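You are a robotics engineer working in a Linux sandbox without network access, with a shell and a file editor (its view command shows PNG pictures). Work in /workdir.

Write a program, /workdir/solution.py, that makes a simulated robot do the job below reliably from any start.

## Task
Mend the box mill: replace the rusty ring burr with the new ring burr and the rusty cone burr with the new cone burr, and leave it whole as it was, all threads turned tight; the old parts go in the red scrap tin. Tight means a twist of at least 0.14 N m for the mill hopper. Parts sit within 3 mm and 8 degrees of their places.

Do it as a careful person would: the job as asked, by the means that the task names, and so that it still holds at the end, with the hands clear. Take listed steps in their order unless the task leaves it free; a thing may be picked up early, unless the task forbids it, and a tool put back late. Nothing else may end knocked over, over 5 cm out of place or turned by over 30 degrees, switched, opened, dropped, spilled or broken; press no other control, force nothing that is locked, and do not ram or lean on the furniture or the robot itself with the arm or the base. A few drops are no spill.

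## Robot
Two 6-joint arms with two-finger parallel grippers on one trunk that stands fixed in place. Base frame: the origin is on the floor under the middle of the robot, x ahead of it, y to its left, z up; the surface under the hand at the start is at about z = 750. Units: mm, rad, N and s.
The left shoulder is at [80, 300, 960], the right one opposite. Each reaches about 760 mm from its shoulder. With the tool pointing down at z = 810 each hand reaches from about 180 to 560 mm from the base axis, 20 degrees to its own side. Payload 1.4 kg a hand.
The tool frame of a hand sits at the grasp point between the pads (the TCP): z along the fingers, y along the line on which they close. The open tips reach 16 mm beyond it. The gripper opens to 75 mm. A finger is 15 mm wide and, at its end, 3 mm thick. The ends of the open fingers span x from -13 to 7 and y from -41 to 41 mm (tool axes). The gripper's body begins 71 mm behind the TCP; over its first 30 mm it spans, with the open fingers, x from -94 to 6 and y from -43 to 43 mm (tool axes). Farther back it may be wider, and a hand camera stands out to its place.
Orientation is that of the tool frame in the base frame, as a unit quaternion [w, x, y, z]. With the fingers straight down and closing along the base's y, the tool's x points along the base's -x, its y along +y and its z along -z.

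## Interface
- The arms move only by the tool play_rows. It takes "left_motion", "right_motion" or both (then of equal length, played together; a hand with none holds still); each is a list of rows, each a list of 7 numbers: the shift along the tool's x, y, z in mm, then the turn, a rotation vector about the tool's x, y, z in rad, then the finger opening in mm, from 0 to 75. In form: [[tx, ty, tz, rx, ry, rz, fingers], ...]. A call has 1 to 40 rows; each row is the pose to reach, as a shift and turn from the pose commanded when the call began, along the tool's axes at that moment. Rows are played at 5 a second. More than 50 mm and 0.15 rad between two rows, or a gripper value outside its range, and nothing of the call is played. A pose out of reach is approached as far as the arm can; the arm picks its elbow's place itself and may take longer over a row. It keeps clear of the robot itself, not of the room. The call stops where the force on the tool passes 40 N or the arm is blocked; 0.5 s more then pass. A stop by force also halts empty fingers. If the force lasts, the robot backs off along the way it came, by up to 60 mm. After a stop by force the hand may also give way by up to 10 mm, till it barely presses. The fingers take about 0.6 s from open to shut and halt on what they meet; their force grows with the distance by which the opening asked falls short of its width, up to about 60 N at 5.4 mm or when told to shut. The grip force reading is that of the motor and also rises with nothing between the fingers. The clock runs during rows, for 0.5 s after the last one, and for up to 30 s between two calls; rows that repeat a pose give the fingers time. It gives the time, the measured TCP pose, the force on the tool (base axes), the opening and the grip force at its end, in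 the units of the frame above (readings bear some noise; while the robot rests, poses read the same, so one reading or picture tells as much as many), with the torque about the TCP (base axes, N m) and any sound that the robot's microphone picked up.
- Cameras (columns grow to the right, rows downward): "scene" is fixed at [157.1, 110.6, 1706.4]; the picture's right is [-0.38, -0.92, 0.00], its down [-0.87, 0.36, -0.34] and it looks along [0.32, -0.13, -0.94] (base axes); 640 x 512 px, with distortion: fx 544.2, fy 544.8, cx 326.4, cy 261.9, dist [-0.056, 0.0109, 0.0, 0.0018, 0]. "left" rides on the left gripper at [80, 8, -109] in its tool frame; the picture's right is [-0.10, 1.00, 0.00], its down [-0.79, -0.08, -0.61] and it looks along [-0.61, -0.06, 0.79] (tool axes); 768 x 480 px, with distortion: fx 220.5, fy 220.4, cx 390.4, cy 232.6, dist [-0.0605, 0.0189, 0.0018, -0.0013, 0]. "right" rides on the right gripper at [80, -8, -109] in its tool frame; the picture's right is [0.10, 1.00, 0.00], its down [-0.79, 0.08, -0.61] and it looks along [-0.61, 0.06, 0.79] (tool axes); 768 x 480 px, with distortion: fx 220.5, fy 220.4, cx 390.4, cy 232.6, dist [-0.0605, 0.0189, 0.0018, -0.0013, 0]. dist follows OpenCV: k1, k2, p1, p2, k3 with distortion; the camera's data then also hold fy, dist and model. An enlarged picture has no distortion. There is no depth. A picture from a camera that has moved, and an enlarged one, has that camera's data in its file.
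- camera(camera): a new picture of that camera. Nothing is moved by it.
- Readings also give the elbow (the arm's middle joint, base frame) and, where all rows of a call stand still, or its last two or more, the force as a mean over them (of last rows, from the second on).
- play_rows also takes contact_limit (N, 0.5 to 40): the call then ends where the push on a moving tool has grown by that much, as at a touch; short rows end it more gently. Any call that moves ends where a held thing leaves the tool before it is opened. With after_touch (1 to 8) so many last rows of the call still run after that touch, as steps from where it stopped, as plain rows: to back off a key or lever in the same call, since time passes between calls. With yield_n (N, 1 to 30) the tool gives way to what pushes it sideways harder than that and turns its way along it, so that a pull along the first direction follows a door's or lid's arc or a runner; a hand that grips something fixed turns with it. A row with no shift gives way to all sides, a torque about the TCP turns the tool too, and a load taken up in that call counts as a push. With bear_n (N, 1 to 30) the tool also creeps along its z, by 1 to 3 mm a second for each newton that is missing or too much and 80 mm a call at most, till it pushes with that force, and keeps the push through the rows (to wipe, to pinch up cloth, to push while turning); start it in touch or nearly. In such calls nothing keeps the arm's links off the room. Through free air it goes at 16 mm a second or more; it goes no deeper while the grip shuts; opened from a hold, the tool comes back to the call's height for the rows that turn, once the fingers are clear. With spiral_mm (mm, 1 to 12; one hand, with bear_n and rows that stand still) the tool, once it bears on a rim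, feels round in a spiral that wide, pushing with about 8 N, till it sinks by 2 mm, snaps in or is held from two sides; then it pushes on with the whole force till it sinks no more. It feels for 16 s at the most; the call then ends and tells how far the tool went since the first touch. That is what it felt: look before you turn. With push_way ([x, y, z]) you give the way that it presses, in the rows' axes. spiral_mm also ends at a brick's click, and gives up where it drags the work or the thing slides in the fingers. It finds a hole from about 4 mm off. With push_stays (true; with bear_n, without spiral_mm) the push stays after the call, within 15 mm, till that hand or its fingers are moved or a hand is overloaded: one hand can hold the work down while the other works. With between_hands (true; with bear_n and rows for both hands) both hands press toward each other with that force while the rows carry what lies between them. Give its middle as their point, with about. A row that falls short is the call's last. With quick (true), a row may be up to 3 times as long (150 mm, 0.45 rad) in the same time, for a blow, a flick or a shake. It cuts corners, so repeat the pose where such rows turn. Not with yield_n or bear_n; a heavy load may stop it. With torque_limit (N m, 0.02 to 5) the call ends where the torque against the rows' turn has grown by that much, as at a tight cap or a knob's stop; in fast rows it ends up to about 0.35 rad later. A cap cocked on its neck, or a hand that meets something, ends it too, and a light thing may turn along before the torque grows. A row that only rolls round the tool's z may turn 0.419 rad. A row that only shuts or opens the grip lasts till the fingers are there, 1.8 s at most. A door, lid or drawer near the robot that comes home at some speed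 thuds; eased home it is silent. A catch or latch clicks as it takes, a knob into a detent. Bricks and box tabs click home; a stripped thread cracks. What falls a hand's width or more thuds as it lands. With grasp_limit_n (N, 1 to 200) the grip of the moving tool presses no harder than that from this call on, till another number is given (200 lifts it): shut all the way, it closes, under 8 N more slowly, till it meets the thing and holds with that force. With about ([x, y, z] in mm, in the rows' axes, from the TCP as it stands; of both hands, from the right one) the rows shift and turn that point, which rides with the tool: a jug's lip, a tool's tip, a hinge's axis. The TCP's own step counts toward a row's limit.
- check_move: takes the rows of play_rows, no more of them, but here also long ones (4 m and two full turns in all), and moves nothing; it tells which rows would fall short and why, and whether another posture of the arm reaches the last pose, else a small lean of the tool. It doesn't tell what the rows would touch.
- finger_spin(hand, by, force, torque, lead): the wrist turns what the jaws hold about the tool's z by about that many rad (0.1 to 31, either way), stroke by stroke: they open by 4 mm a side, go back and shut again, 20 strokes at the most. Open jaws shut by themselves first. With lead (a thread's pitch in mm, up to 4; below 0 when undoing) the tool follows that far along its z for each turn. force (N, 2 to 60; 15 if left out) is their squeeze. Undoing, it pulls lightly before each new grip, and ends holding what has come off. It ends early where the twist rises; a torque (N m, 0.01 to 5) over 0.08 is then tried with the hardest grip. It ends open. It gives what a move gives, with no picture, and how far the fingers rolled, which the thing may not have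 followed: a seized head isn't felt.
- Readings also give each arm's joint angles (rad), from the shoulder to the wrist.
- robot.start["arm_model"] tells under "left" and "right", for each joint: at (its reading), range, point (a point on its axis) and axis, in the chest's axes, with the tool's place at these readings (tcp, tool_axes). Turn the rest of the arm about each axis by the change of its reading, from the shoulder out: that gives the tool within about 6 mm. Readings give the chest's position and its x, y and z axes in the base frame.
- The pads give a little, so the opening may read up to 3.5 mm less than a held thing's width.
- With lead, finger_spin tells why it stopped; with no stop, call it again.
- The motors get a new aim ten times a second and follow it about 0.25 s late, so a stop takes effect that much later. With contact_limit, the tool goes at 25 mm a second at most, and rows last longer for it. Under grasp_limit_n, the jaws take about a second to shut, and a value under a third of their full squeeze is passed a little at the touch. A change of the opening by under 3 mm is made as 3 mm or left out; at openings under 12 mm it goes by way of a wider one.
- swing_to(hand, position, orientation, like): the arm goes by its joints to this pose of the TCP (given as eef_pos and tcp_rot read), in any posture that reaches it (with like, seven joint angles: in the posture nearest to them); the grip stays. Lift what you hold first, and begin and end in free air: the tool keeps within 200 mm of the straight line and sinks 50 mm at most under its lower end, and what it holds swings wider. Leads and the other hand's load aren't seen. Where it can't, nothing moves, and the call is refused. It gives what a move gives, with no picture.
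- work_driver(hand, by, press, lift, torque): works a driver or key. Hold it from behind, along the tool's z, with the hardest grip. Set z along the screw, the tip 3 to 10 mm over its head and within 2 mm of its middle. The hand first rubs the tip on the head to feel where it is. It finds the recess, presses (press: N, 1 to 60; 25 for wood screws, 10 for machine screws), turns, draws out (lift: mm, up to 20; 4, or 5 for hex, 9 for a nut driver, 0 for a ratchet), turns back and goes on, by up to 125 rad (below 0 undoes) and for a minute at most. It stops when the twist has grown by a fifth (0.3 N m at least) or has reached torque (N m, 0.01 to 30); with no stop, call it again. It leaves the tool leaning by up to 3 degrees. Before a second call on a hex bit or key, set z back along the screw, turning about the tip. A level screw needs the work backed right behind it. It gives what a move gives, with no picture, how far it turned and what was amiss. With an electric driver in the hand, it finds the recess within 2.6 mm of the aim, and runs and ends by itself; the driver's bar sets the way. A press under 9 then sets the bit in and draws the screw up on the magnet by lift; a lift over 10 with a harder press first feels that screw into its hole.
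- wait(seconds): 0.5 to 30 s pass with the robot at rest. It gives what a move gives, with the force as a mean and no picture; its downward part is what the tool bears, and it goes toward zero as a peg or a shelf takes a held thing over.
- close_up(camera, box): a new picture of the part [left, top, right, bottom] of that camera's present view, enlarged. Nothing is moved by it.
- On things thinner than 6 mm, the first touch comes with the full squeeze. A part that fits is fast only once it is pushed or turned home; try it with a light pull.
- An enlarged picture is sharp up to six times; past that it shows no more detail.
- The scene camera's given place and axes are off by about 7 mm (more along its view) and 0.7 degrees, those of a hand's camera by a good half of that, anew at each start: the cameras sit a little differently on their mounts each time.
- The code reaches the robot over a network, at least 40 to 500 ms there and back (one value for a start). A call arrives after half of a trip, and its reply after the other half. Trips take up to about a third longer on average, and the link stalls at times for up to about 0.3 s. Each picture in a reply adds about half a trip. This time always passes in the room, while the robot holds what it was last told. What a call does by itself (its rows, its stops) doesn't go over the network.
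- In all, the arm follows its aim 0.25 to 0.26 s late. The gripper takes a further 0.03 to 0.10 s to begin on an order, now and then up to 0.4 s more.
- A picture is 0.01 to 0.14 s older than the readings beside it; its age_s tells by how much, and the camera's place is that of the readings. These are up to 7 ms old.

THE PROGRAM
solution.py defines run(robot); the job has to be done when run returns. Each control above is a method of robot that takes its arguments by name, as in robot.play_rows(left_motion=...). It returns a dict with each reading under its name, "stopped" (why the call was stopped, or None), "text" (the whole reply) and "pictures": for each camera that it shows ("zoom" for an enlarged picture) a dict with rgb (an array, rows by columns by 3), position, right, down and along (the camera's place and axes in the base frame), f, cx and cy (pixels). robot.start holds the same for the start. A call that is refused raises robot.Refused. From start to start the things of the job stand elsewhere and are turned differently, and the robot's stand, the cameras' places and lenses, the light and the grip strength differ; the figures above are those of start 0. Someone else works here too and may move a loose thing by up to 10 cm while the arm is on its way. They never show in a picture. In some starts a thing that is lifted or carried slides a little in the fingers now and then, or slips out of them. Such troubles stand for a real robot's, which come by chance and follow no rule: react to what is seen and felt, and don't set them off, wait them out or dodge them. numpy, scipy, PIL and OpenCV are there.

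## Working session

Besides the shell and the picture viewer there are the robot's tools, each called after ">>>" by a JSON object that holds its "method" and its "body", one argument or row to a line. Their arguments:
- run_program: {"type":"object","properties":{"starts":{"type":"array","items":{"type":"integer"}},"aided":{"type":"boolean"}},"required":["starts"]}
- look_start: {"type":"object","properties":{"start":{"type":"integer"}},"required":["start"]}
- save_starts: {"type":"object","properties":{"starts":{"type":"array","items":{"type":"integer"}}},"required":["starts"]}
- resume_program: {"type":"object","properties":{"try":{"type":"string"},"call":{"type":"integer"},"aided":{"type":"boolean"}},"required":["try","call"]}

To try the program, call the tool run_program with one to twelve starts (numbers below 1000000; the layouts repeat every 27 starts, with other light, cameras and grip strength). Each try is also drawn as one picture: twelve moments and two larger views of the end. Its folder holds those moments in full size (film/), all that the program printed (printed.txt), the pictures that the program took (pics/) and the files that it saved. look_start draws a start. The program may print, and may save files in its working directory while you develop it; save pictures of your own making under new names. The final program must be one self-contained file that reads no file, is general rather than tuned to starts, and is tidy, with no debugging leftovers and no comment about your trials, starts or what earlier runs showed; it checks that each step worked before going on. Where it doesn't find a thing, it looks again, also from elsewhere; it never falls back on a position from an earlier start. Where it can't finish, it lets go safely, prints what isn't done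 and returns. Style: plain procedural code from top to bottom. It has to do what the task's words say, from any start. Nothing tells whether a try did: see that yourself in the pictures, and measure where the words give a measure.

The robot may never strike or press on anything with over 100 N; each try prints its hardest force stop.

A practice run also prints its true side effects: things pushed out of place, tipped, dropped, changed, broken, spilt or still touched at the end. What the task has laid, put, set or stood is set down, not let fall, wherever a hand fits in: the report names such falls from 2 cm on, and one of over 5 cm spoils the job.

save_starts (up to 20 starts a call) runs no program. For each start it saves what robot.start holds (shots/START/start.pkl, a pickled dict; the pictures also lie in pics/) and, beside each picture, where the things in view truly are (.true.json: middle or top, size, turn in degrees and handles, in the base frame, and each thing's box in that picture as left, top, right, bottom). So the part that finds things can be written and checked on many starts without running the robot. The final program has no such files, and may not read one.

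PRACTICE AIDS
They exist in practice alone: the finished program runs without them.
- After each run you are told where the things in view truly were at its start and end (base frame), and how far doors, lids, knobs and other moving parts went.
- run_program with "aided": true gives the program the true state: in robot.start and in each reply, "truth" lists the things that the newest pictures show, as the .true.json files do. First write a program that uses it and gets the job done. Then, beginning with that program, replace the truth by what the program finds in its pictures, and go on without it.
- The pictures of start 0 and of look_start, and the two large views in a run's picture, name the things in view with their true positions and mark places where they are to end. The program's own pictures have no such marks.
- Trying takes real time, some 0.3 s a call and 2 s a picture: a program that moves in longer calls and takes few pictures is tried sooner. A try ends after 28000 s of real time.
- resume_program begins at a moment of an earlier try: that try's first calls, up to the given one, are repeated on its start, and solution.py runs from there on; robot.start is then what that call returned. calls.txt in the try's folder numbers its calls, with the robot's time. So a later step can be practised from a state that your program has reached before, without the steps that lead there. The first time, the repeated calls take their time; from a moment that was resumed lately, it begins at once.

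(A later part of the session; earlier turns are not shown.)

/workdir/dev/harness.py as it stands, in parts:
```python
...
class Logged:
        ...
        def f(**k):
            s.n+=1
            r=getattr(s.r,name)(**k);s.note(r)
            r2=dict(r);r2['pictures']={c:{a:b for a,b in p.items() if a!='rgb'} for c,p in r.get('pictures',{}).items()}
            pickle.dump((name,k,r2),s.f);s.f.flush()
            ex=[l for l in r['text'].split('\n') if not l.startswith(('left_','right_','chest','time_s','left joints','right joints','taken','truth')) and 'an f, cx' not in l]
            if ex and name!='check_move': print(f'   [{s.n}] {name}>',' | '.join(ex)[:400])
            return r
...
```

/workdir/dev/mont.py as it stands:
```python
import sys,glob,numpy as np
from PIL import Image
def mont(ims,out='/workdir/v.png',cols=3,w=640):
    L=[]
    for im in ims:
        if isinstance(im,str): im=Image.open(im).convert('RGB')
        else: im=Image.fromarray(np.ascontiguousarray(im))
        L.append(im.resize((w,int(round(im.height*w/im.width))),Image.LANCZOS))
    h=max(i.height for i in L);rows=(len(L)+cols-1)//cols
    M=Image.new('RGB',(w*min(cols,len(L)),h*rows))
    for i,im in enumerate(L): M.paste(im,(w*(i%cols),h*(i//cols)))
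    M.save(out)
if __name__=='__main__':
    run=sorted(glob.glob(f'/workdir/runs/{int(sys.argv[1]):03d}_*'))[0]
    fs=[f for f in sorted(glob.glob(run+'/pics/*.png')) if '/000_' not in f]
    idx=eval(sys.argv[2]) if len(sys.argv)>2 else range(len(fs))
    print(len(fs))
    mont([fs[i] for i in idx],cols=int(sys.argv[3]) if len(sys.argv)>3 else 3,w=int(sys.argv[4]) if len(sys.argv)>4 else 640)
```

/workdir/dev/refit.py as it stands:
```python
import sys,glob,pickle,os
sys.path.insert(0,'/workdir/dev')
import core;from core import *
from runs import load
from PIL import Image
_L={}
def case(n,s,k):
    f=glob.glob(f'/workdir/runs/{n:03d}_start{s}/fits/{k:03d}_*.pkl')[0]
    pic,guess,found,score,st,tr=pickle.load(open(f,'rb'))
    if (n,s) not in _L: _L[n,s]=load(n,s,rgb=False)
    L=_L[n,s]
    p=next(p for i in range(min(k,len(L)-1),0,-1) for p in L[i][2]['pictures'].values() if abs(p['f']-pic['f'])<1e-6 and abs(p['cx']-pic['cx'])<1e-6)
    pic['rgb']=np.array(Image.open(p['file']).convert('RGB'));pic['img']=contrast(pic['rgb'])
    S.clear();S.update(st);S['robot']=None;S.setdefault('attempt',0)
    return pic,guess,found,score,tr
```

>>> {"method": "run_program", "body": {
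  "starts": [159,160,161,162,163,164,165,166,167,168,169,170],
  "aided": false
}}

```text
start 159: the program ran to its end; ended at 567 s after 209 calls; force stops 0; side effects: none; picture: runs/039_start159/film.png
truly, at the start (base frame, mm): box mill middle [518.0, 244.0, 826.0], turned -68.0 degrees; new ring burr middle [517.0, -137.0, 776.0], turned 54.0 degrees; new cone burr middle [540.0, -248.0, 783.0], turned -136.0 degrees; mill hopper middle [518.0, 244.0, 860.0], turned -68.0 degrees; mill crank middle [531.0, 212.0, 906.0], turned -68.0 degrees; red scrap tin top [618.0, 27.0, 754.0], turned -81.0 degrees; spares board middle [538.0, -200.0, 758.0], turned -90.0 degrees; red scrap tin middle [618.0, 27.0, 764.0], turned -81.0 degrees; shallow washing basket middle [460.0, 690.0, 772.0], turned 0.0 degrees; blue gym shorts middle [470.0, 698.0, 785.0], its own corners (two of the hem, then the upper outer ends) [[501.0, 741.0, 755.0], [403.0, 721.0, 755.0], [404.0, 759.0, 774.0], [480.0, 808.0, 756.0]], the middle of its top edge [384.0, 696.0, 807.0], 21% lying open
truly, at the end (base frame, mm): box mill middle [518.0, 244.0, 826.0], turned -68.0 degrees; new ring burr middle [356.0, 91.0, 760.0], turned 64.0 degrees; new cone burr middle [354.0, -8.0, 767.0], turned -116.0 degrees; mill hopper middle [518.0, 244.0, 860.0], turned -68.0 degrees; mill crank middle [666.0, 215.0, 760.0], turned 179.0 degrees; red scrap tin top [618.0, 27.0, 754.0], turned -81.0 degrees; blue gym shorts middle [470.0, 698.0, 785.0], its own corners (two of the hem, then the upper outer ends) [[501.0, 741.0, 755.0], [403.0, 721.0, 755.0], [404.0, 759.0, 774.0], [480.0, 808.0, 756.0]], the middle of its top edge [384.0, 696.0, 807.0], 21% lying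 open; shallow washing basket middle [460.0, 690.0, 772.0], turned 0.0 degrees; spares board middle [538.0, -200.0, 758.0], turned -90.0 degrees
Trouble: the crank slipped from the fingers
Trouble: no hand can move the crank
Trouble: no hand can move the crank
Trouble: no hand can move the crank
Trouble: no hand can move the crank
Trouble: no hand can move the crank
Not done: take the crank off; take the hopper off; put the rusty cone burr in the tin; put the rusty ring burr in the tin; fit the new ring burr; fit the new cone burr; screw the hopper on tight; push the crank on

start 160: the program ran to its end; ended at 717 s after 383 calls; force stops 0; side effects: none; picture: runs/039_start160/film.png
truly, at the start (base frame, mm): box mill middle [450.0, 246.0, 826.0], turned -109.0 degrees; new ring burr middle [455.0, -212.0, 776.0], turned -10.0 degrees; new cone burr middle [457.0, -302.0, 783.0], turned -9.0 degrees; mill hopper middle [450.0, 246.0, 860.0], turned -109.0 degrees; mill crank middle [438.0, 214.0, 906.0], turned -109.0 degrees; rusty ring burr middle [450.0, 246.0, 845.0], turned -109.0 degrees; rusty cone burr middle [450.0, 246.0, 852.0], turned -109.0 degrees; red scrap tin top [404.0, -26.0, 754.0], turned 34.0 degrees; spares board middle [438.0, -250.0, 758.0], turned -90.0 degrees; red scrap tin middle [404.0, -26.0, 764.0], turned 34.0 degrees; shallow washing basket middle [360.0, 640.0, 772.0], turned 0.0 degrees; blue gym shorts middle [370.0, 648.0, 785.0], its own corners (two of the hem, then the upper outer ends) [[401.0, 691.0, 755.0], [303.0, 671.0, 755.0], [304.0, 709.0, 774.0], [380.0, 758.0, 756.0]], the middle of its top edge [284.0, 646.0, 807.0], 21% lying open; box mill leaflet middle [760.0, -50.0, 883.0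], turned -90.0 degrees
truly, at the end (base frame, mm): box mill middle [450.0, 246.0, 826.0], turned -109.0 degrees; new ring burr middle [449.0, 247.0, 845.0], turned 140.0 degrees; new cone burr middle [450.0, 247.0, 852.0], turned 146.0 degrees; mill hopper middle [450.0, 246.0, 860.0], turned -86.0 degrees; mill crank middle [438.0, 214.0, 906.0], turned -109.0 degrees; rusty ring burr middle [434.0, -7.0, 764.0], turned -90.0 degrees; rusty cone burr middle [393.0, -27.0, 771.0], turned -164.0 degrees; red scrap tin top [404.0, -26.0, 754.0], turned 34.0 degrees; blue gym shorts middle [370.0, 648.0, 785.0], its own corners (two of the hem, then the upper outer ends) [[401.0, 691.0, 755.0], [303.0, 671.0, 755.0], [304.0, 709.0, 774.0], [380.0, 758.0, 756.0]], the middle of its top edge [284.0, 646.0, 807.0], 21% lying open; shallow washing basket middle [360.0, 640.0, 772.0], turned 0.0 degrees; spares board middle [438.0, -250.0, 758.0], turned -90.0 degrees
The mill is mended and the old burrs are in the tin.

start 161: the program ran to its end; ended at 945 s after 477 calls; force stops 0; side effects: none; picture: runs/039_start161/film.png
truly, at the start (base frame, mm): box mill middle [482.0, 234.0, 826.0], turned -123.0 degrees; new ring burr middle [408.0, -218.0, 776.0], turned 169.0 degrees; new cone burr middle [474.0, -245.0, 783.0], turned 141.0 degrees; mill hopper middle [482.0, 234.0, 860.0], turned -123.0 degrees; mill crank middle [463.0, 205.0, 906.0], turned -123.0 degrees; red scrap tin top [410.0, 13.0, 754.0], turned -153.0 degrees; spares board middle [438.0, -200.0, 758.0], turned -90.0 degrees; red scrap tin middle [410.0, 13.0, 764.0], turned -153.0 degrees; shallow washing basket middle [360.0, 690.0, 772.0], turned 0.0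 degrees; blue gym shorts middle [370.0, 698.0, 785.0], its own corners (two of the hem, then the upper outer ends) [[401.0, 741.0, 755.0], [303.0, 721.0, 755.0], [304.0, 759.0, 774.0], [380.0, 808.0, 756.0]], the middle of its top edge [284.0, 696.0, 807.0], 21% lying open
truly, at the end (base frame, mm): box mill middle [481.0, 235.0, 826.0], turned -125.0 degrees; new ring burr middle [482.0, 235.0, 845.0], turned -75.0 degrees; new cone burr middle [482.0, 235.0, 852.0], turned 170.0 degrees; mill hopper middle [481.0, 235.0, 860.0], turned -92.0 degrees; mill crank middle [462.0, 207.0, 906.0], turned -125.0 degrees; rusty ring burr middle [371.0, -10.0, 764.0], turned 100.0 degrees; rusty cone burr middle [413.0, 11.0, 771.0], turned -151.0 degrees; red scrap tin top [410.0, 13.0, 754.0], turned -153.0 degrees; blue gym shorts middle [370.0, 698.0, 785.0], its own corners (two of the hem, then the upper outer ends) [[401.0, 741.0, 755.0], [303.0, 721.0, 755.0], [304.0, 759.0, 774.0], [380.0, 808.0, 756.0]], the middle of its top edge [284.0, 696.0, 807.0], 21% lying open; shallow washing basket middle [360.0, 690.0, 772.0], turned 0.0 degrees; spares board middle [438.0, -200.0, 758.0], turned -90.0 degrees
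Trouble: the new cone is not where it was
The mill is mended and the old burrs are in the tin.

start 162: the program ran to its end; ended at 856 s after 437 calls; force stops 0; side effects: none; picture: runs/039_start162/film.png
truly, at the start (base frame, mm): box mill middle [465.0, 223.0, 826.0], turned -122.0 degrees; new ring burr middle [485.0, -137.0, 776.0], turned 26.0 degrees; new cone burr middle [478.0, -212.0, 783.0], turned -171.0 degrees; mill hopper middle [465.0, 223.0, 860.0], turned -122.0 degrees; mill crank middle [447.0, 194.0, 906.0], turned -122.0 degrees; rusty ring burr middle [465.0, 223.0, 845.0], turned -122.0 degrees; rusty cone burr middle [465.0, 223.0, 852.0], turned -122.0 degrees; red scrap tin top [550.0, 15.0, 754.0], turned 44.0 degrees; spares board middle [488.0, -200.0, 758.0], turned -90.0 degrees; red scrap tin middle [550.0, 15.0, 764.0], turned 44.0 degrees; shallow washing basket middle [410.0, 690.0, 772.0], turned 0.0 degrees; blue gym shorts middle [420.0, 698.0, 785.0], its own corners (two of the hem, then the upper outer ends) [[451.0, 741.0, 755.0], [353.0, 721.0, 755.0], [354.0, 759.0, 774.0], [430.0, 808.0, 756.0]], the middle of its top edge [334.0, 696.0, 807.0], 21% lying open
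truly, at the end (base frame, mm): box mill middle [464.0, 224.0, 826.0], turned -123.0 degrees; new ring burr middle [463.0, 224.0, 845.0], turned 87.0 degrees; new cone burr middle [464.0, 223.0, 852.0], turned -74.0 degrees; mill hopper middle [464.0, 224.0, 860.0], turned -85.0 degrees; mill crank middle [446.0, 194.0, 906.0], turned -122.0 degrees; rusty ring burr middle [561.0, -10.0, 764.0], turned 179.0 degrees; rusty cone burr middle [531.0, 20.0, 771.0], turned -146.0 degrees; red scrap tin top [550.0, 15.0, 754.0], turned 44.0 degrees; blue gym shorts middle [420.0, 698.0, 785.0], its own corners (two of the hem, then the upper outer ends) [[451.0, 741.0, 755.0], [353.0, 721.0, 755.0], [354.0, 759.0, 774.0], [430.0, 808.0, 756.0]], the middle of its top edge [334.0, 696.0, 807.0], 21% lying open; shallow washing basket middle [410.0, 690.0, 772.0], turned 0.0 degrees; spares board middle [488.0, -200.0, 758.0], turned -90.0 degrees
Trouble: the hopper slipped from the fingers
Trouble: the rusty ring slipped from the fingers
The mill is mended and the old burrs are in the tin.

start 163: the program ran to its end; ended at 687 s after 388 calls; force stops 0; side effects: none; picture: runs/039_start163/film.png
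truly, at the start (base frame, mm): box mill middle [482.0, 287.0, 826.0], turned -77.0 degrees; new ring burr middle [514.0, -95.0, 776.0], turned 161.0 degrees; new cone burr middle [446.0, -210.0, 783.0], turned -4.0 degrees; mill hopper middle [482.0, 287.0, 860.0], turned -77.0 degrees; mill crank middle [490.0, 253.0, 906.0], turned -77.0 degrees; rusty ring burr middle [482.0, 287.0, 845.0], turned -77.0 degrees; rusty cone burr middle [482.0, 287.0, 852.0], turned -77.0 degrees; red scrap tin top [489.0, 39.0, 754.0], turned -172.0 degrees; spares board middle [488.0, -150.0, 758.0], turned -90.0 degrees; blue gym shorts middle [420.0, 748.0, 785.0], its own corners (two of the hem, then the upper outer ends) [[451.0, 791.0, 755.0], [353.0, 771.0, 755.0], [354.0, 809.0, 774.0], [430.0, 858.0, 756.0]], the middle of its top edge [334.0, 746.0, 807.0], 21% lying open; shallow washing basket middle [410.0, 740.0, 772.0], turned 0.0 degrees; red scrap tin middle [489.0, 39.0, 764.0], turned -172.0 degrees
truly, at the end (base frame, mm): box mill middle [482.0, 287.0, 826.0], turned -79.0 degrees; new ring burr middle [481.0, 287.0, 845.0], turned -105.0 degrees; new cone burr middle [482.0, 287.0, 852.0], turned 71.0 degrees; mill hopper middle [482.0, 287.0, 860.0], turned -56.0 degrees; mill crank middle [488.0, 253.0, 906.0], turned -79.0 degrees; rusty ring burr middle [523.0, 45.0, 764.0], turned -70.0 degrees; rusty cone burr middle [480.0, 46.0, 771.0], turned -108.0 degrees; red scrap tin top [489.0, 39.0, 754.0], turned -172.0 degrees; blue gym shorts middle [420.0, 748.0, 785.0], its own corners (two of the hem, then the upper outer ends) [[451.0, 791.0, 755.0], [353.0, 771.0, 755.0], [354.0, 809.0, 774.0], [430.0, 858.0, 756.0]], the middle of its top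 edge [334.0, 746.0, 807.0], 21% lying open; shallow washing basket middle [410.0, 740.0, 772.0], turned 0.0 degrees; spares board middle [488.0, -150.0, 758.0], turned -90.0 degrees
Trouble: the new ring slipped from the fingers
The mill is mended and the old burrs are in the tin.

start 164: the program ran to its end; ended at 799 s after 417 calls; force stops 0; side effects: none; picture: runs/039_start164/film.png
truly, at the start (base frame, mm): box mill middle [522.0, 373.0, 826.0], turned -119.0 degrees; new ring burr middle [481.0, -149.0, 770.0], turned -141.0 degrees; new cone burr middle [555.0, -71.0, 783.0], turned -87.0 degrees; mill hopper middle [522.0, 373.0, 860.0], turned -119.0 degrees; mill crank middle [506.0, 343.0, 906.0], turned -119.0 degrees; rusty ring burr middle [522.0, 373.0, 845.0], turned -119.0 degrees; rusty cone burr middle [522.0, 373.0, 852.0], turned -119.0 degrees; red scrap tin top [521.0, 126.0, 754.0], turned -41.0 degrees; spares board middle [538.0, -100.0, 758.0], turned -90.0 degrees; shallow washing basket middle [460.0, 790.0, 772.0], turned 0.0 degrees; blue gym shorts middle [470.0, 798.0, 785.0], its own corners (two of the hem, then the upper outer ends) [[501.0, 841.0, 755.0], [403.0, 821.0, 755.0], [404.0, 859.0, 774.0], [480.0, 908.0, 756.0]], the middle of its top edge [384.0, 796.0, 807.0], 21% lying open
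truly, at the end (base frame, mm): box mill middle [522.0, 373.0, 826.0], turned -119.0 degrees; new ring burr middle [522.0, 374.0, 845.0], turned -58.0 degrees; new cone burr middle [522.0, 373.0, 852.0], turned -65.0 degrees; mill hopper middle [522.0, 373.0, 860.0], turned -107.0 degrees; mill crank middle [505.0, 343.0, 906.0], turned -119.0 degrees; rusty ring burr middle [539.0, 97.0, 764.0], turned -171.0 degrees; rusty cone burr middle [512.0, 131.0, 771.0], turned -159.0 degrees; red scrap tin top [521.0, 126.0, 754.0], turned -41.0 degrees; red scrap tin middle [521.0, 126.0, 764.0], turned -41.0 degrees; blue gym shorts middle [470.0, 798.0, 785.0], its own corners (two of the hem, then the upper outer ends) [[501.0, 841.0, 755.0], [403.0, 821.0, 755.0], [404.0, 859.0, 774.0], [480.0, 908.0, 756.0]], the middle of its top edge [384.0, 796.0, 807.0], 21% lying open
Trouble: the rusty ring slipped from the fingers
Trouble: the new cone slipped from the fingers
The mill is mended and the old burrs are in the tin.

start 165: the program ran to its end; ended at 745 s after 451 calls; force stops 0; side effects: none; picture: runs/039_start165/film.png
truly, at the start (base frame, mm): box mill middle [549.0, 174.0, 826.0], turned -145.0 degrees; new ring burr middle [516.0, -193.0, 776.0], turned 178.0 degrees; new cone burr middle [454.0, -273.0, 783.0], turned -63.0 degrees; mill hopper middle [549.0, 174.0, 860.0], turned -145.0 degrees; mill crank middle [521.0, 154.0, 906.0], turned -145.0 degrees; rusty ring burr middle [549.0, 174.0, 845.0], turned -145.0 degrees; rusty cone burr middle [549.0, 174.0, 852.0], turned -145.0 degrees; red scrap tin top [442.0, -61.0, 754.0], turned 54.0 degrees; spares board middle [488.0, -250.0, 758.0], turned -90.0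 degrees; red scrap tin middle [442.0, -61.0, 764.0], turned 54.0 degrees; shallow washing basket middle [410.0, 640.0, 772.0], turned 0.0 degrees; blue gym shorts middle [420.0, 648.0, 785.0], its own corners (two of the hem, then the upper outer ends) [[451.0, 691.0, 755.0], [353.0, 671.0, 755.0], [354.0, 709.0, 774.0], [430.0, 758.0, 756.0]], the middle of its top edge [334.0, 646.0, 807.0], 21% lying open
truly, at the end (base frame, mm): box mill middle [549.0, 174.0, 826.0], turned -146.0 degrees; new ring burr middle [550.0, 175.0, 845.0], turned -58.0 degrees; new cone burr middle [550.0, 174.0, 852.0], turned 42.0 degrees; mill hopper middle [549.0, 174.0, 860.0], turned -106.0 degrees; mill crank middle [521.0, 154.0, 906.0], turned -145.0 degrees; rusty ring burr middle [409.0, -63.0, 764.0], turned -170.0 degrees; rusty cone burr middle [446.0, -64.0, 771.0], turned 180.0 degrees; red scrap tin top [442.0, -61.0, 754.0], turned 54.0 degrees; blue gym shorts middle [420.0, 648.0, 785.0], its own corners (two of the hem, then the upper outer ends) [[451.0, 691.0, 755.0], [353.0, 671.0, 755.0], [354.0, 709.0, 774.0], [430.0, 758.0, 756.0]], the middle of its top edge [334.0, 646.0, 807.0], 21% lying open; shallow washing basket middle [410.0, 640.0, 772.0], turned 0.0 degrees; spares board middle [488.0, -250.0, 758.0], turned -90.0 degrees
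Trouble: the new cone is not where it was
The mill is mended and the old burrs are in the tin.

start 166: the program ran to its end; ended at 768 s after 548 calls; force stops 0; side effects: none; picture: runs/039_start166/film.png
truly, at the start (base frame, mm): box mill middle [416.0, -60.0, 826.0], turned -176.0 degrees; new ring burr middle [218.0, -479.0, 771.0], turned -102.0 degrees; new cone burr middle [116.0, -486.0, 783.0], turned 33.0 degrees; mill hopper middle [416.0, -60.0, 860.0], turned -176.0 degrees; mill crank middle [381.0, -62.0, 906.0], turned -176.0 degrees; rusty ring burr middle [416.0, -60.0, 845.0], turned -176.0 degrees; rusty cone burr middle [416.0, -60.0, 852.0], turned -176.0 degrees; red scrap tin top [303.0, -266.0, 754.0], turned -166.0 degrees; red scrap tin middle [303.0, -266.0, 764.0], turned -166.0 degrees; box mill leaflet middle [537.0, -537.0, 883.0], turned -135.0 degrees; spares board middle [168.0, -451.0, 758.0], turned -135.0 degrees; shallow washing basket middle [742.0, 233.0, 772.0], turned -45.0 degrees; blue gym shorts middle [755.0, 232.0, 785.0], its own corners (two of the hem, then the upper outer ends) [[808.0, 240.0, 755.0], [724.0, 295.0, 755.0], [752.0, 322.0, 774.0], [840.0, 303.0, 756.0]], the middle of its top edge [693.0, 292.0, 807.0], 21% lying open
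truly, at the end (base frame, mm): box mill middle [416.0, -60.0, 826.0], turned -176.0 degrees; new ring burr middle [416.0, -59.0, 845.0], turned -24.0 degrees; new cone burr middle [416.0, -59.0, 852.0], turned 136.0 degrees; mill hopper middle [416.0, -60.0, 860.0], turned 180.0 degrees; mill crank middle [381.0, -62.0, 906.0], turned -176.0 degrees; rusty ring burr middle [270.0, -273.0, 764.0], turned 169.0 degrees; rusty cone burr middle [316.0, -264.0, 771.0], turned 162.0 degrees; red scrap tin top [303.0, -266.0, 754.0], turned -166.0 degrees; box mill leaflet middle [537.0, -537.0, 883.0], turned -135.0 degrees; spares board middle [168.0, -451.0, 758.0], turned -135.0 degrees; red scrap tin middle [303.0, -266.0, 764.0], turned -166.0 degrees
Trouble: the new cone lies otherwise than it seemed
The mill is mended and the old burrs are in the tin.

start 167: the program ran to its end; ended at 728 s after 399 calls; force stops 0; side effects: none; picture: runs/039_start167/film.png
truly, at the start (base frame, mm): box mill middle [485.0, 301.0, 826.0], turned -141.0 degrees; new ring burr middle [530.0, -80.0, 770.0], turned 152.0 degrees; new cone burr middle [473.0, -89.0, 783.0], turned 93.0 degrees; mill hopper middle [485.0, 301.0, 860.0], turned -141.0 degrees; mill crank middle [458.0, 279.0, 906.0], turned -141.0 degrees; rusty ring burr middle [485.0, 301.0, 845.0], turned -141.0 degrees; rusty cone burr middle [485.0, 301.0, 852.0], turned -141.0 degrees; red scrap tin top [567.0, 96.0, 754.0], turned 91.0 degrees; spares board middle [488.0, -150.0, 758.0], turned -90.0 degrees; red scrap tin middle [567.0, 96.0, 764.0], turned 91.0 degrees
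truly, at the end (base frame, mm): box mill middle [484.0, 301.0, 826.0], turned -141.0 degrees; new ring burr middle [484.0, 301.0, 845.0], turned -153.0 degrees; new cone burr middle [485.0, 300.0, 852.0], turned 168.0 degrees; mill hopper middle [484.0, 301.0, 860.0], turned -111.0 degrees; mill crank middle [458.0, 279.0, 906.0], turned -140.0 degrees; rusty ring burr middle [590.0, 85.0, 764.0], turned -150.0 degrees; rusty cone burr middle [553.0, 105.0, 771.0], turned -149.0 degrees; red scrap tin top [567.0, 96.0, 754.0], turned 91.0 degrees; blue gym shorts middle [420.0, 748.0, 785.0], its own corners (two of the hem, then the upper outer ends) [[451.0, 791.0, 755.0], [353.0, 771.0, 755.0], [354.0, 809.0, 774.0], [430.0, 858.0, 756.0]], the middle of its top edge [334.0, 746.0, 807.0], 21% lying open; shallow washing basket middle [410.0, 740.0, 772.0], turned 0.0 degrees; spares board middle [488.0, -150.0, 758.0], turned -90.0 degrees
The mill is mended and the old burrs are in the tin.

start 168: the program ran to its end; ended at 1011 s after 507 calls; force stops 0; side effects: none; picture: runs/039_start168/film.png
truly, at the start (base frame, mm): box mill middle [456.0, 351.0, 826.0], turned -76.0 degrees; new ring burr middle [447.0, -158.0, 776.0], turned -126.0 degrees; new cone burr middle [566.0, -107.0, 759.0], turned 107.0 degrees; mill hopper middle [456.0, 351.0, 860.0], turned -76.0 degrees; mill crank middle [465.0, 317.0, 906.0], turned -76.0 degrees; rusty ring burr middle [456.0, 351.0, 845.0], turned -76.0 degrees; rusty cone burr middle [456.0, 351.0, 852.0], turned -76.0 degrees; red scrap tin top [482.0, 36.0, 754.0], turned 113.0 degrees; spares board middle [488.0, -150.0, 758.0], turned -90.0 degrees; shallow washing basket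 middle [410.0, 740.0, 772.0], turned 0.0 degrees; blue gym shorts middle [420.0, 748.0, 785.0], its own corners (two of the hem, then the upper outer ends) [[451.0, 791.0, 755.0], [353.0, 771.0, 755.0], [354.0, 809.0, 774.0], [430.0, 858.0, 756.0]], the middle of its top edge [334.0, 746.0, 807.0], 21% lying open; red scrap tin middle [482.0, 36.0, 764.0], turned 113.0 degrees
truly, at the end (base frame, mm): box mill middle [456.0, 351.0, 826.0], turned -76.0 degrees; new ring burr middle [456.0, 352.0, 845.0], turned -13.0 degrees; new cone burr middle [456.0, 351.0, 852.0], turned 22.0 degrees; mill hopper middle [456.0, 351.0, 860.0], turned -8.0 degrees; mill crank middle [465.0, 318.0, 906.0], turned -76.0 degrees; rusty ring burr middle [497.0, 4.0, 764.0], turned -129.0 degrees; rusty cone burr middle [472.0, 41.0, 771.0], turned -109.0 degrees; red scrap tin top [482.0, 36.0, 754.0], turned 113.0 degrees; blue gym shorts middle [420.0, 748.0, 785.0], its own corners (two of the hem, then the upper outer ends) [[451.0, 791.0, 755.0], [353.0, 771.0, 755.0], [354.0, 809.0, 774.0], [430.0, 858.0, 756.0]], the middle of its top edge [334.0, 746.0, 807.0], 21% lying open; shallow washing basket middle [410.0, 740.0, 772.0], turned 0.0 degrees; spares board middle [488.0, -150.0, 758.0], turned -90.0 degrees
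Trouble: the new cone slipped from the fingers
Trouble: the hopper is not where it was
The mill is mended and the old burrs are in the tin.

start 169: the program ran to its end; ended at 630 s after 354 calls; force stops 0; side effects: none; picture: runs/039_start169/film.png
truly, at the start (base frame, mm): box mill middle [443.0, 236.0, 826.0], turned -76.0 degrees; new ring burr middle [472.0, -187.0, 776.0], turned -5.0 degrees; new cone burr middle [452.0, -133.0, 783.0], turned -4.0 degrees; mill hopper middle [443.0, 236.0, 860.0], turned -76.0 degrees; mill crank middle [452.0, 203.0, 906.0], turned -76.0 degrees; rusty ring burr middle [443.0, 236.0, 845.0], turned -76.0 degrees; rusty cone burr middle [443.0, 236.0, 852.0], turned -76.0 degrees; red scrap tin top [456.0, -26.0, 754.0], turned 165.0 degrees; spares board middle [488.0, -200.0, 758.0], turned -90.0 degrees; red scrap tin middle [456.0, -26.0, 764.0], turned 165.0 degrees; shallow washing basket middle [410.0, 690.0, 772.0], turned 0.0 degrees; blue gym shorts middle [420.0, 698.0, 785.0], its own corners (two of the hem, then the upper outer ends) [[451.0, 741.0, 755.0], [353.0, 721.0, 755.0], [354.0, 759.0, 774.0], [430.0, 808.0, 756.0]], the middle of its top edge [334.0, 696.0, 807.0], 21% lying open
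truly, at the end (base frame, mm): box mill middle [443.0, 237.0, 826.0], turned -77.0 degrees; new ring burr middle [443.0, 236.0, 845.0], turned 108.0 degrees; new cone burr middle [443.0, 237.0, 852.0], turned 99.0 degrees; mill hopper middle [443.0, 237.0, 860.0], turned -54.0 degrees; mill crank middle [451.0, 203.0, 906.0], turned -77.0 degrees; rusty ring burr middle [481.0, -32.0, 764.0], turned -100.0 degrees; rusty cone burr middle [437.0, -21.0, 771.0], turned -109.0 degrees; red scrap tin top [456.0, -26.0, 754.0], turned 165.0 degrees; blue gym shorts middle [420.0, 698.0, 785.0], its own corners (two of the hem, then the upper outer ends) [[451.0, 741.0, 755.0], [353.0, 721.0, 755.0], [354.0, 759.0, 774.0], [430.0, 808.0, 756.0]], the middle of its top edge [334.0, 696.0, 807.0], 21% lying open; shallow washing basket middle [410.0, 690.0, 772.0], turned 0.0 degrees; spares board middle [488.0, -200.0, 758.0], turned -90.0 degrees
The mill is mended and the old burrs are in the tin.

start 170: the program ran to its end; ended at 1022 s after 539 calls; force stops 0; side effects: none; picture: runs/039_start170/film.png
truly, at the start (base frame, mm): box mill middle [479.0, -53.0, 826.0], turned -128.0 degrees; new ring burr middle [385.0, -405.0, 770.0], turned -141.0 degrees; new cone burr middle [284.0, -429.0, 783.0], turned -98.0 degrees; mill hopper middle [479.0, -53.0, 860.0], turned -128.0 degrees; mill crank middle [458.0, -80.0, 906.0], turned -128.0 degrees; rusty ring burr middle [479.0, -53.0, 845.0], turned -128.0 degrees; rusty cone burr middle [479.0, -53.0, 852.0], turned -128.0 degrees; red scrap tin top [542.0, -258.0, 754.0], turned 6.0 degrees; spares board middle [310.0, -380.0, 758.0], turned -135.0 degrees; red scrap tin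 middle [542.0, -258.0, 764.0], turned 6.0 degrees; box mill leaflet middle [679.0, -466.0, 883.0], turned -135.0 degrees
truly, at the end (base frame, mm): box mill middle [479.0, -53.0, 826.0], turned -129.0 degrees; new ring burr middle [480.0, -52.0, 845.0], turned -66.0 degrees; new cone burr middle [480.0, -53.0, 852.0], turned -149.0 degrees; mill hopper middle [479.0, -53.0, 860.0], turned -59.0 degrees; mill crank middle [458.0, -80.0, 906.0], turned -129.0 degrees; rusty ring burr middle [500.0, -263.0, 764.0], turned -160.0 degrees; rusty cone burr middle [548.0, -260.0, 771.0], turned -160.0 degrees; red scrap tin top [542.0, -258.0, 754.0], turned 6.0 degrees; spares board middle [310.0, -380.0, 758.0], turned -135.0 degrees; red scrap tin middle [542.0, -258.0, 764.0], turned 6.0 degrees; box mill leaflet middle [679.0, -466.0, 883.0], turned -135.0 degrees
truly, parts that move: green mailer right front ear turns from 90 (shut) to 0 (open) degrees: -0 at the start, -0 to -0 on the way, -0 at the end; green mailer front wall turns from 90 (shut) to 0 (open) degrees: 0 at the start, 0 to 0 on the way, 0 at the end
The mill is mended and the old burrs are in the tin.
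```

View /workdir/runs/039_start159/film.png

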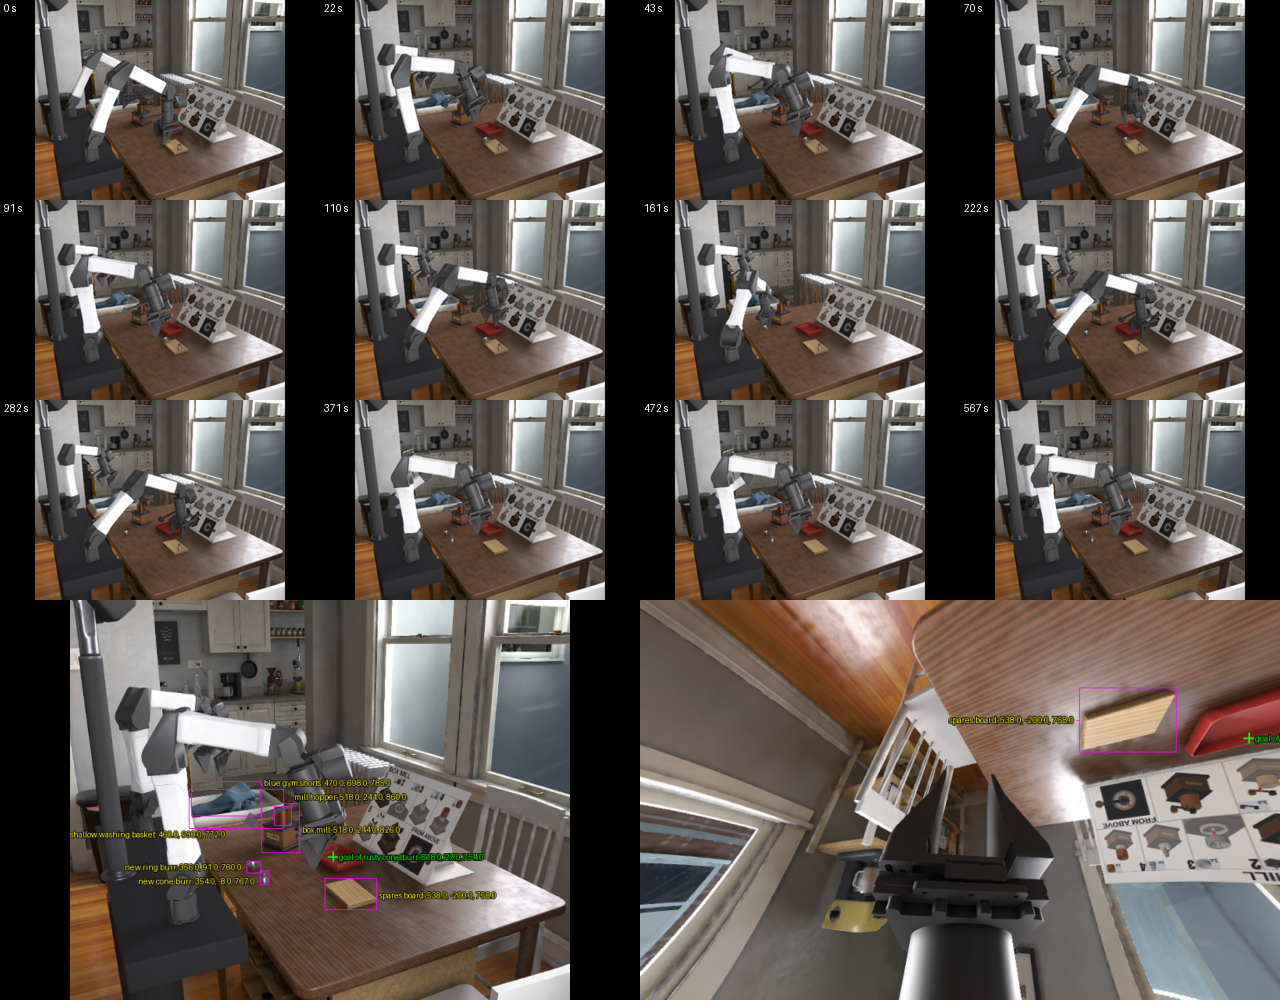

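```bash
cd /workdir; python3 - <<'EOF'
import sys,glob; sys.path.insert(0,'/workdir/dev')
from mont import mont
fs=sorted(glob.glob('/workdir/runs/039_start159/pics/*.png'))
print(len(fs),[f.split('/')[-1] for f in fs[-45:]])
mont(fs[-12:],cols=4,w=480)
EOF
cat dev/mkres.py dev/sol_res.py dev/sol_drop.py; cat dev/harness.py
```

```text
100 ['134_zoom.png', '136_zoom.png', '139_zoom.png', '143_zoom.png', '144_zoom.png', '146_zoom.png', '153_zoom.png', '156_zoom.png', '161_zoom.png', '165_zoom.png', '172_zoom.png', '174_zoom.png', '177_zoom.png', '179_zoom.png', '182_zoom.png', '183_zoom.png', '185_zoom.png', '186_zoom.png', '188_zoom.png', '190_zoom.png', '191_zoom.png', '193_zoom.png', '194_zoom.png', '196_zoom.png', '198_zoom.png', '201_zoom.png', '204_zoom.png', '205_zoom.png', '208_zoom.png', '210_zoom.png', '212_zoom.png', '214_zoom.png', '217_zoom.png', '218_zoom.png', '221_zoom.png', '223_zoom.png', '225_zoom.png', '228_zoom.png', '230_zoom.png', '231_zoom.png', '234_zoom.png', '236_zoom.png', '238_zoom.png', '241_zoom.png', '242_zoom.png']
# usage: mkres.py run:start:call:steps ...  -> prepares resumable states; call = number of a fit pickle just after a play_rows
import sys,glob,pickle;sys.path.insert(0,'/workdir/dev')
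from refit import *
T={}
for a in sys.argv[1:]:
    n,s,k,steps=map(int,a.split(':'));d=f'/workdir/runs/{n:03d}_start{s}'
    st=pickle.load(open(glob.glob(f'{d}/fits/{k:03d}_*.pkl')[0],'rb'))[4]
    fs=sorted(glob.glob(d+'/states/s*.pkl'),key=lambda f:int(f.split('/s')[-1][:-4]));fs=[f for f in fs if int(f.split('/s')[-1][:-4])<k]
    st['views']=pickle.load(open(fs[-1],'rb'))['views']
    L=load(n,s,rgb=False);j=next(j for j in range(k,0,-1) if L[j][0]=='play_rows')
    step=[l for l in open(d+'/out.txt') if '=====' in l and int(l[1:l.index(']')])<k];step=len(step)-1
    r0=L[0][2];S.clear();S.update(st);S['now']=r0
    st['stated eye']={h:forward(h,joints(h))[0].T@(np.array(r0['pictures'][h]['position'])-reading(h,'eef_pos')) for h in SIDE}
    T[tuple(L[j][2]['left_joint angles']+L[j][2]['right_joint angles'])]=(st,step,steps);print(a,'resume at',j,'step',JOB[step][0],st['unsure'],st['held'].keys())
pickle.dump(T,open('/workdir/dev/res.pkl','wb'))
import sys,pickle; sys.path.insert(0,'/workdir/dev')
import numpy as np, core
from core import S
from harness import Logged
def run(robot):
    r=Logged(robot);T=pickle.load(open('/workdir/dev/res.pkl','rb'));q=np.array(r.start['left_joint angles']+r.start['right_joint angles'])
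    st,step,steps=T[min(T,key=lambda k:abs(q-k).sum())];S.clear();S.update(st,robot=r,now=r.start)
    for what,*a in core.JOB[step:step+steps]:
        core.dbg('=====',what,S['now']['time_s'])
        if not core.persist(*a): print('Not done:',what);break
    core.persist(core.stand_back)
# practice only: lets parts fall on purpose, to exercise the recovery
import sys; sys.path.insert(0,'/workdir/dev')
import numpy as np, core
from core import S
from harness import Logged
CHANCE={'new ring':.35,'new cone':.35,'crank':.85,'hopper':.6,'rusty cone':.85,'rusty ring':.85}
def run(robot):
    rng=np.random.default_rng(int(robot.start['pictures']['left']['rgb'].sum()));play=core.play;due={};seen=set()
    def hooked(hand,moves,**o):
        if hand in S['held'] and not o:
            name=S['held'][hand][0];key=(name,S.get('step'))
            if key not in seen:
                seen.add(key);p=CHANCE[name] if len([k for k in seen if k[0]==name])==1 else .25
                if rng.random()<p: due[name]=S['now']['time_s']+rng.uniform(.4,7)
            if name in due and S['now']['time_s']+.2*len(moves)+.5>due[name]:
                i=int(np.clip((due.pop(name)-S['now']['time_s'])/.2,0,len(moves)-1));w=min(75.,core.opening(hand)+14)
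                rows=[[*map(float,m),0.] for m in moves[:i]]+[[*map(float,moves[min(i+k,len(moves)-1)]),w] for k in range(3)]
                core.act('play_rows',**{hand+'_motion':rows});core.dbg('FORCED DROP',name,core.tool(hand)[1])
                core.act('wait',seconds=1.)
                try: return play(hand,np.zeros((2,6)))
                finally: t=core.true(name) or {};core.dbg('   fell',name,t.get('centre'),t.get('tilt'))
        return play(hand,moves,**o)
    core.play=hooked;persist=core.persist
    def p2(*a): S['step']=S['robot'].n;return persist(*a)
    core.persist=p2
    core.run(Logged(robot))
import pickle,sys,time,numpy as np
np.set_printoptions(precision=2,suppress=True,linewidth=200)
class Logged:
    def __init__(s,robot,quiet=True):
        s.r=robot;s.start=robot.start;s.Refused=robot.Refused;s.n=0
        s.f=open('log.pkl','wb');pickle.dump(('start',{},robot.start),s.f);s.truth={}
        s.note(robot.start)
        if quiet: sys.stdout=open('out.txt','w',buffering=1)
    def note(s,r):
        for t in r.get('truth',[]):
            if 'centre' in t: s.truth[t['name']]=t
    def __getattr__(s,name):
        def f(**k):
            s.n+=1
            r=getattr(s.r,name)(**k);s.note(r)
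            r2=dict(r);r2['pictures']={c:{a:b for a,b in p.items() if a!='rgb'} for c,p in r.get('pictures',{}).items()}
            pickle.dump((name,k,r2),s.f);s.f.flush()
            ex=[l for l in r['text'].split('\n') if not l.startswith(('left_','right_','chest','time_s','left joints','right joints','taken','truth')) and 'an f, cx' not in l]
            if ex and name!='check_move': print(f'   [{s.n}] {name}>',' | '.join(ex)[:400])
            return r
        return f
```

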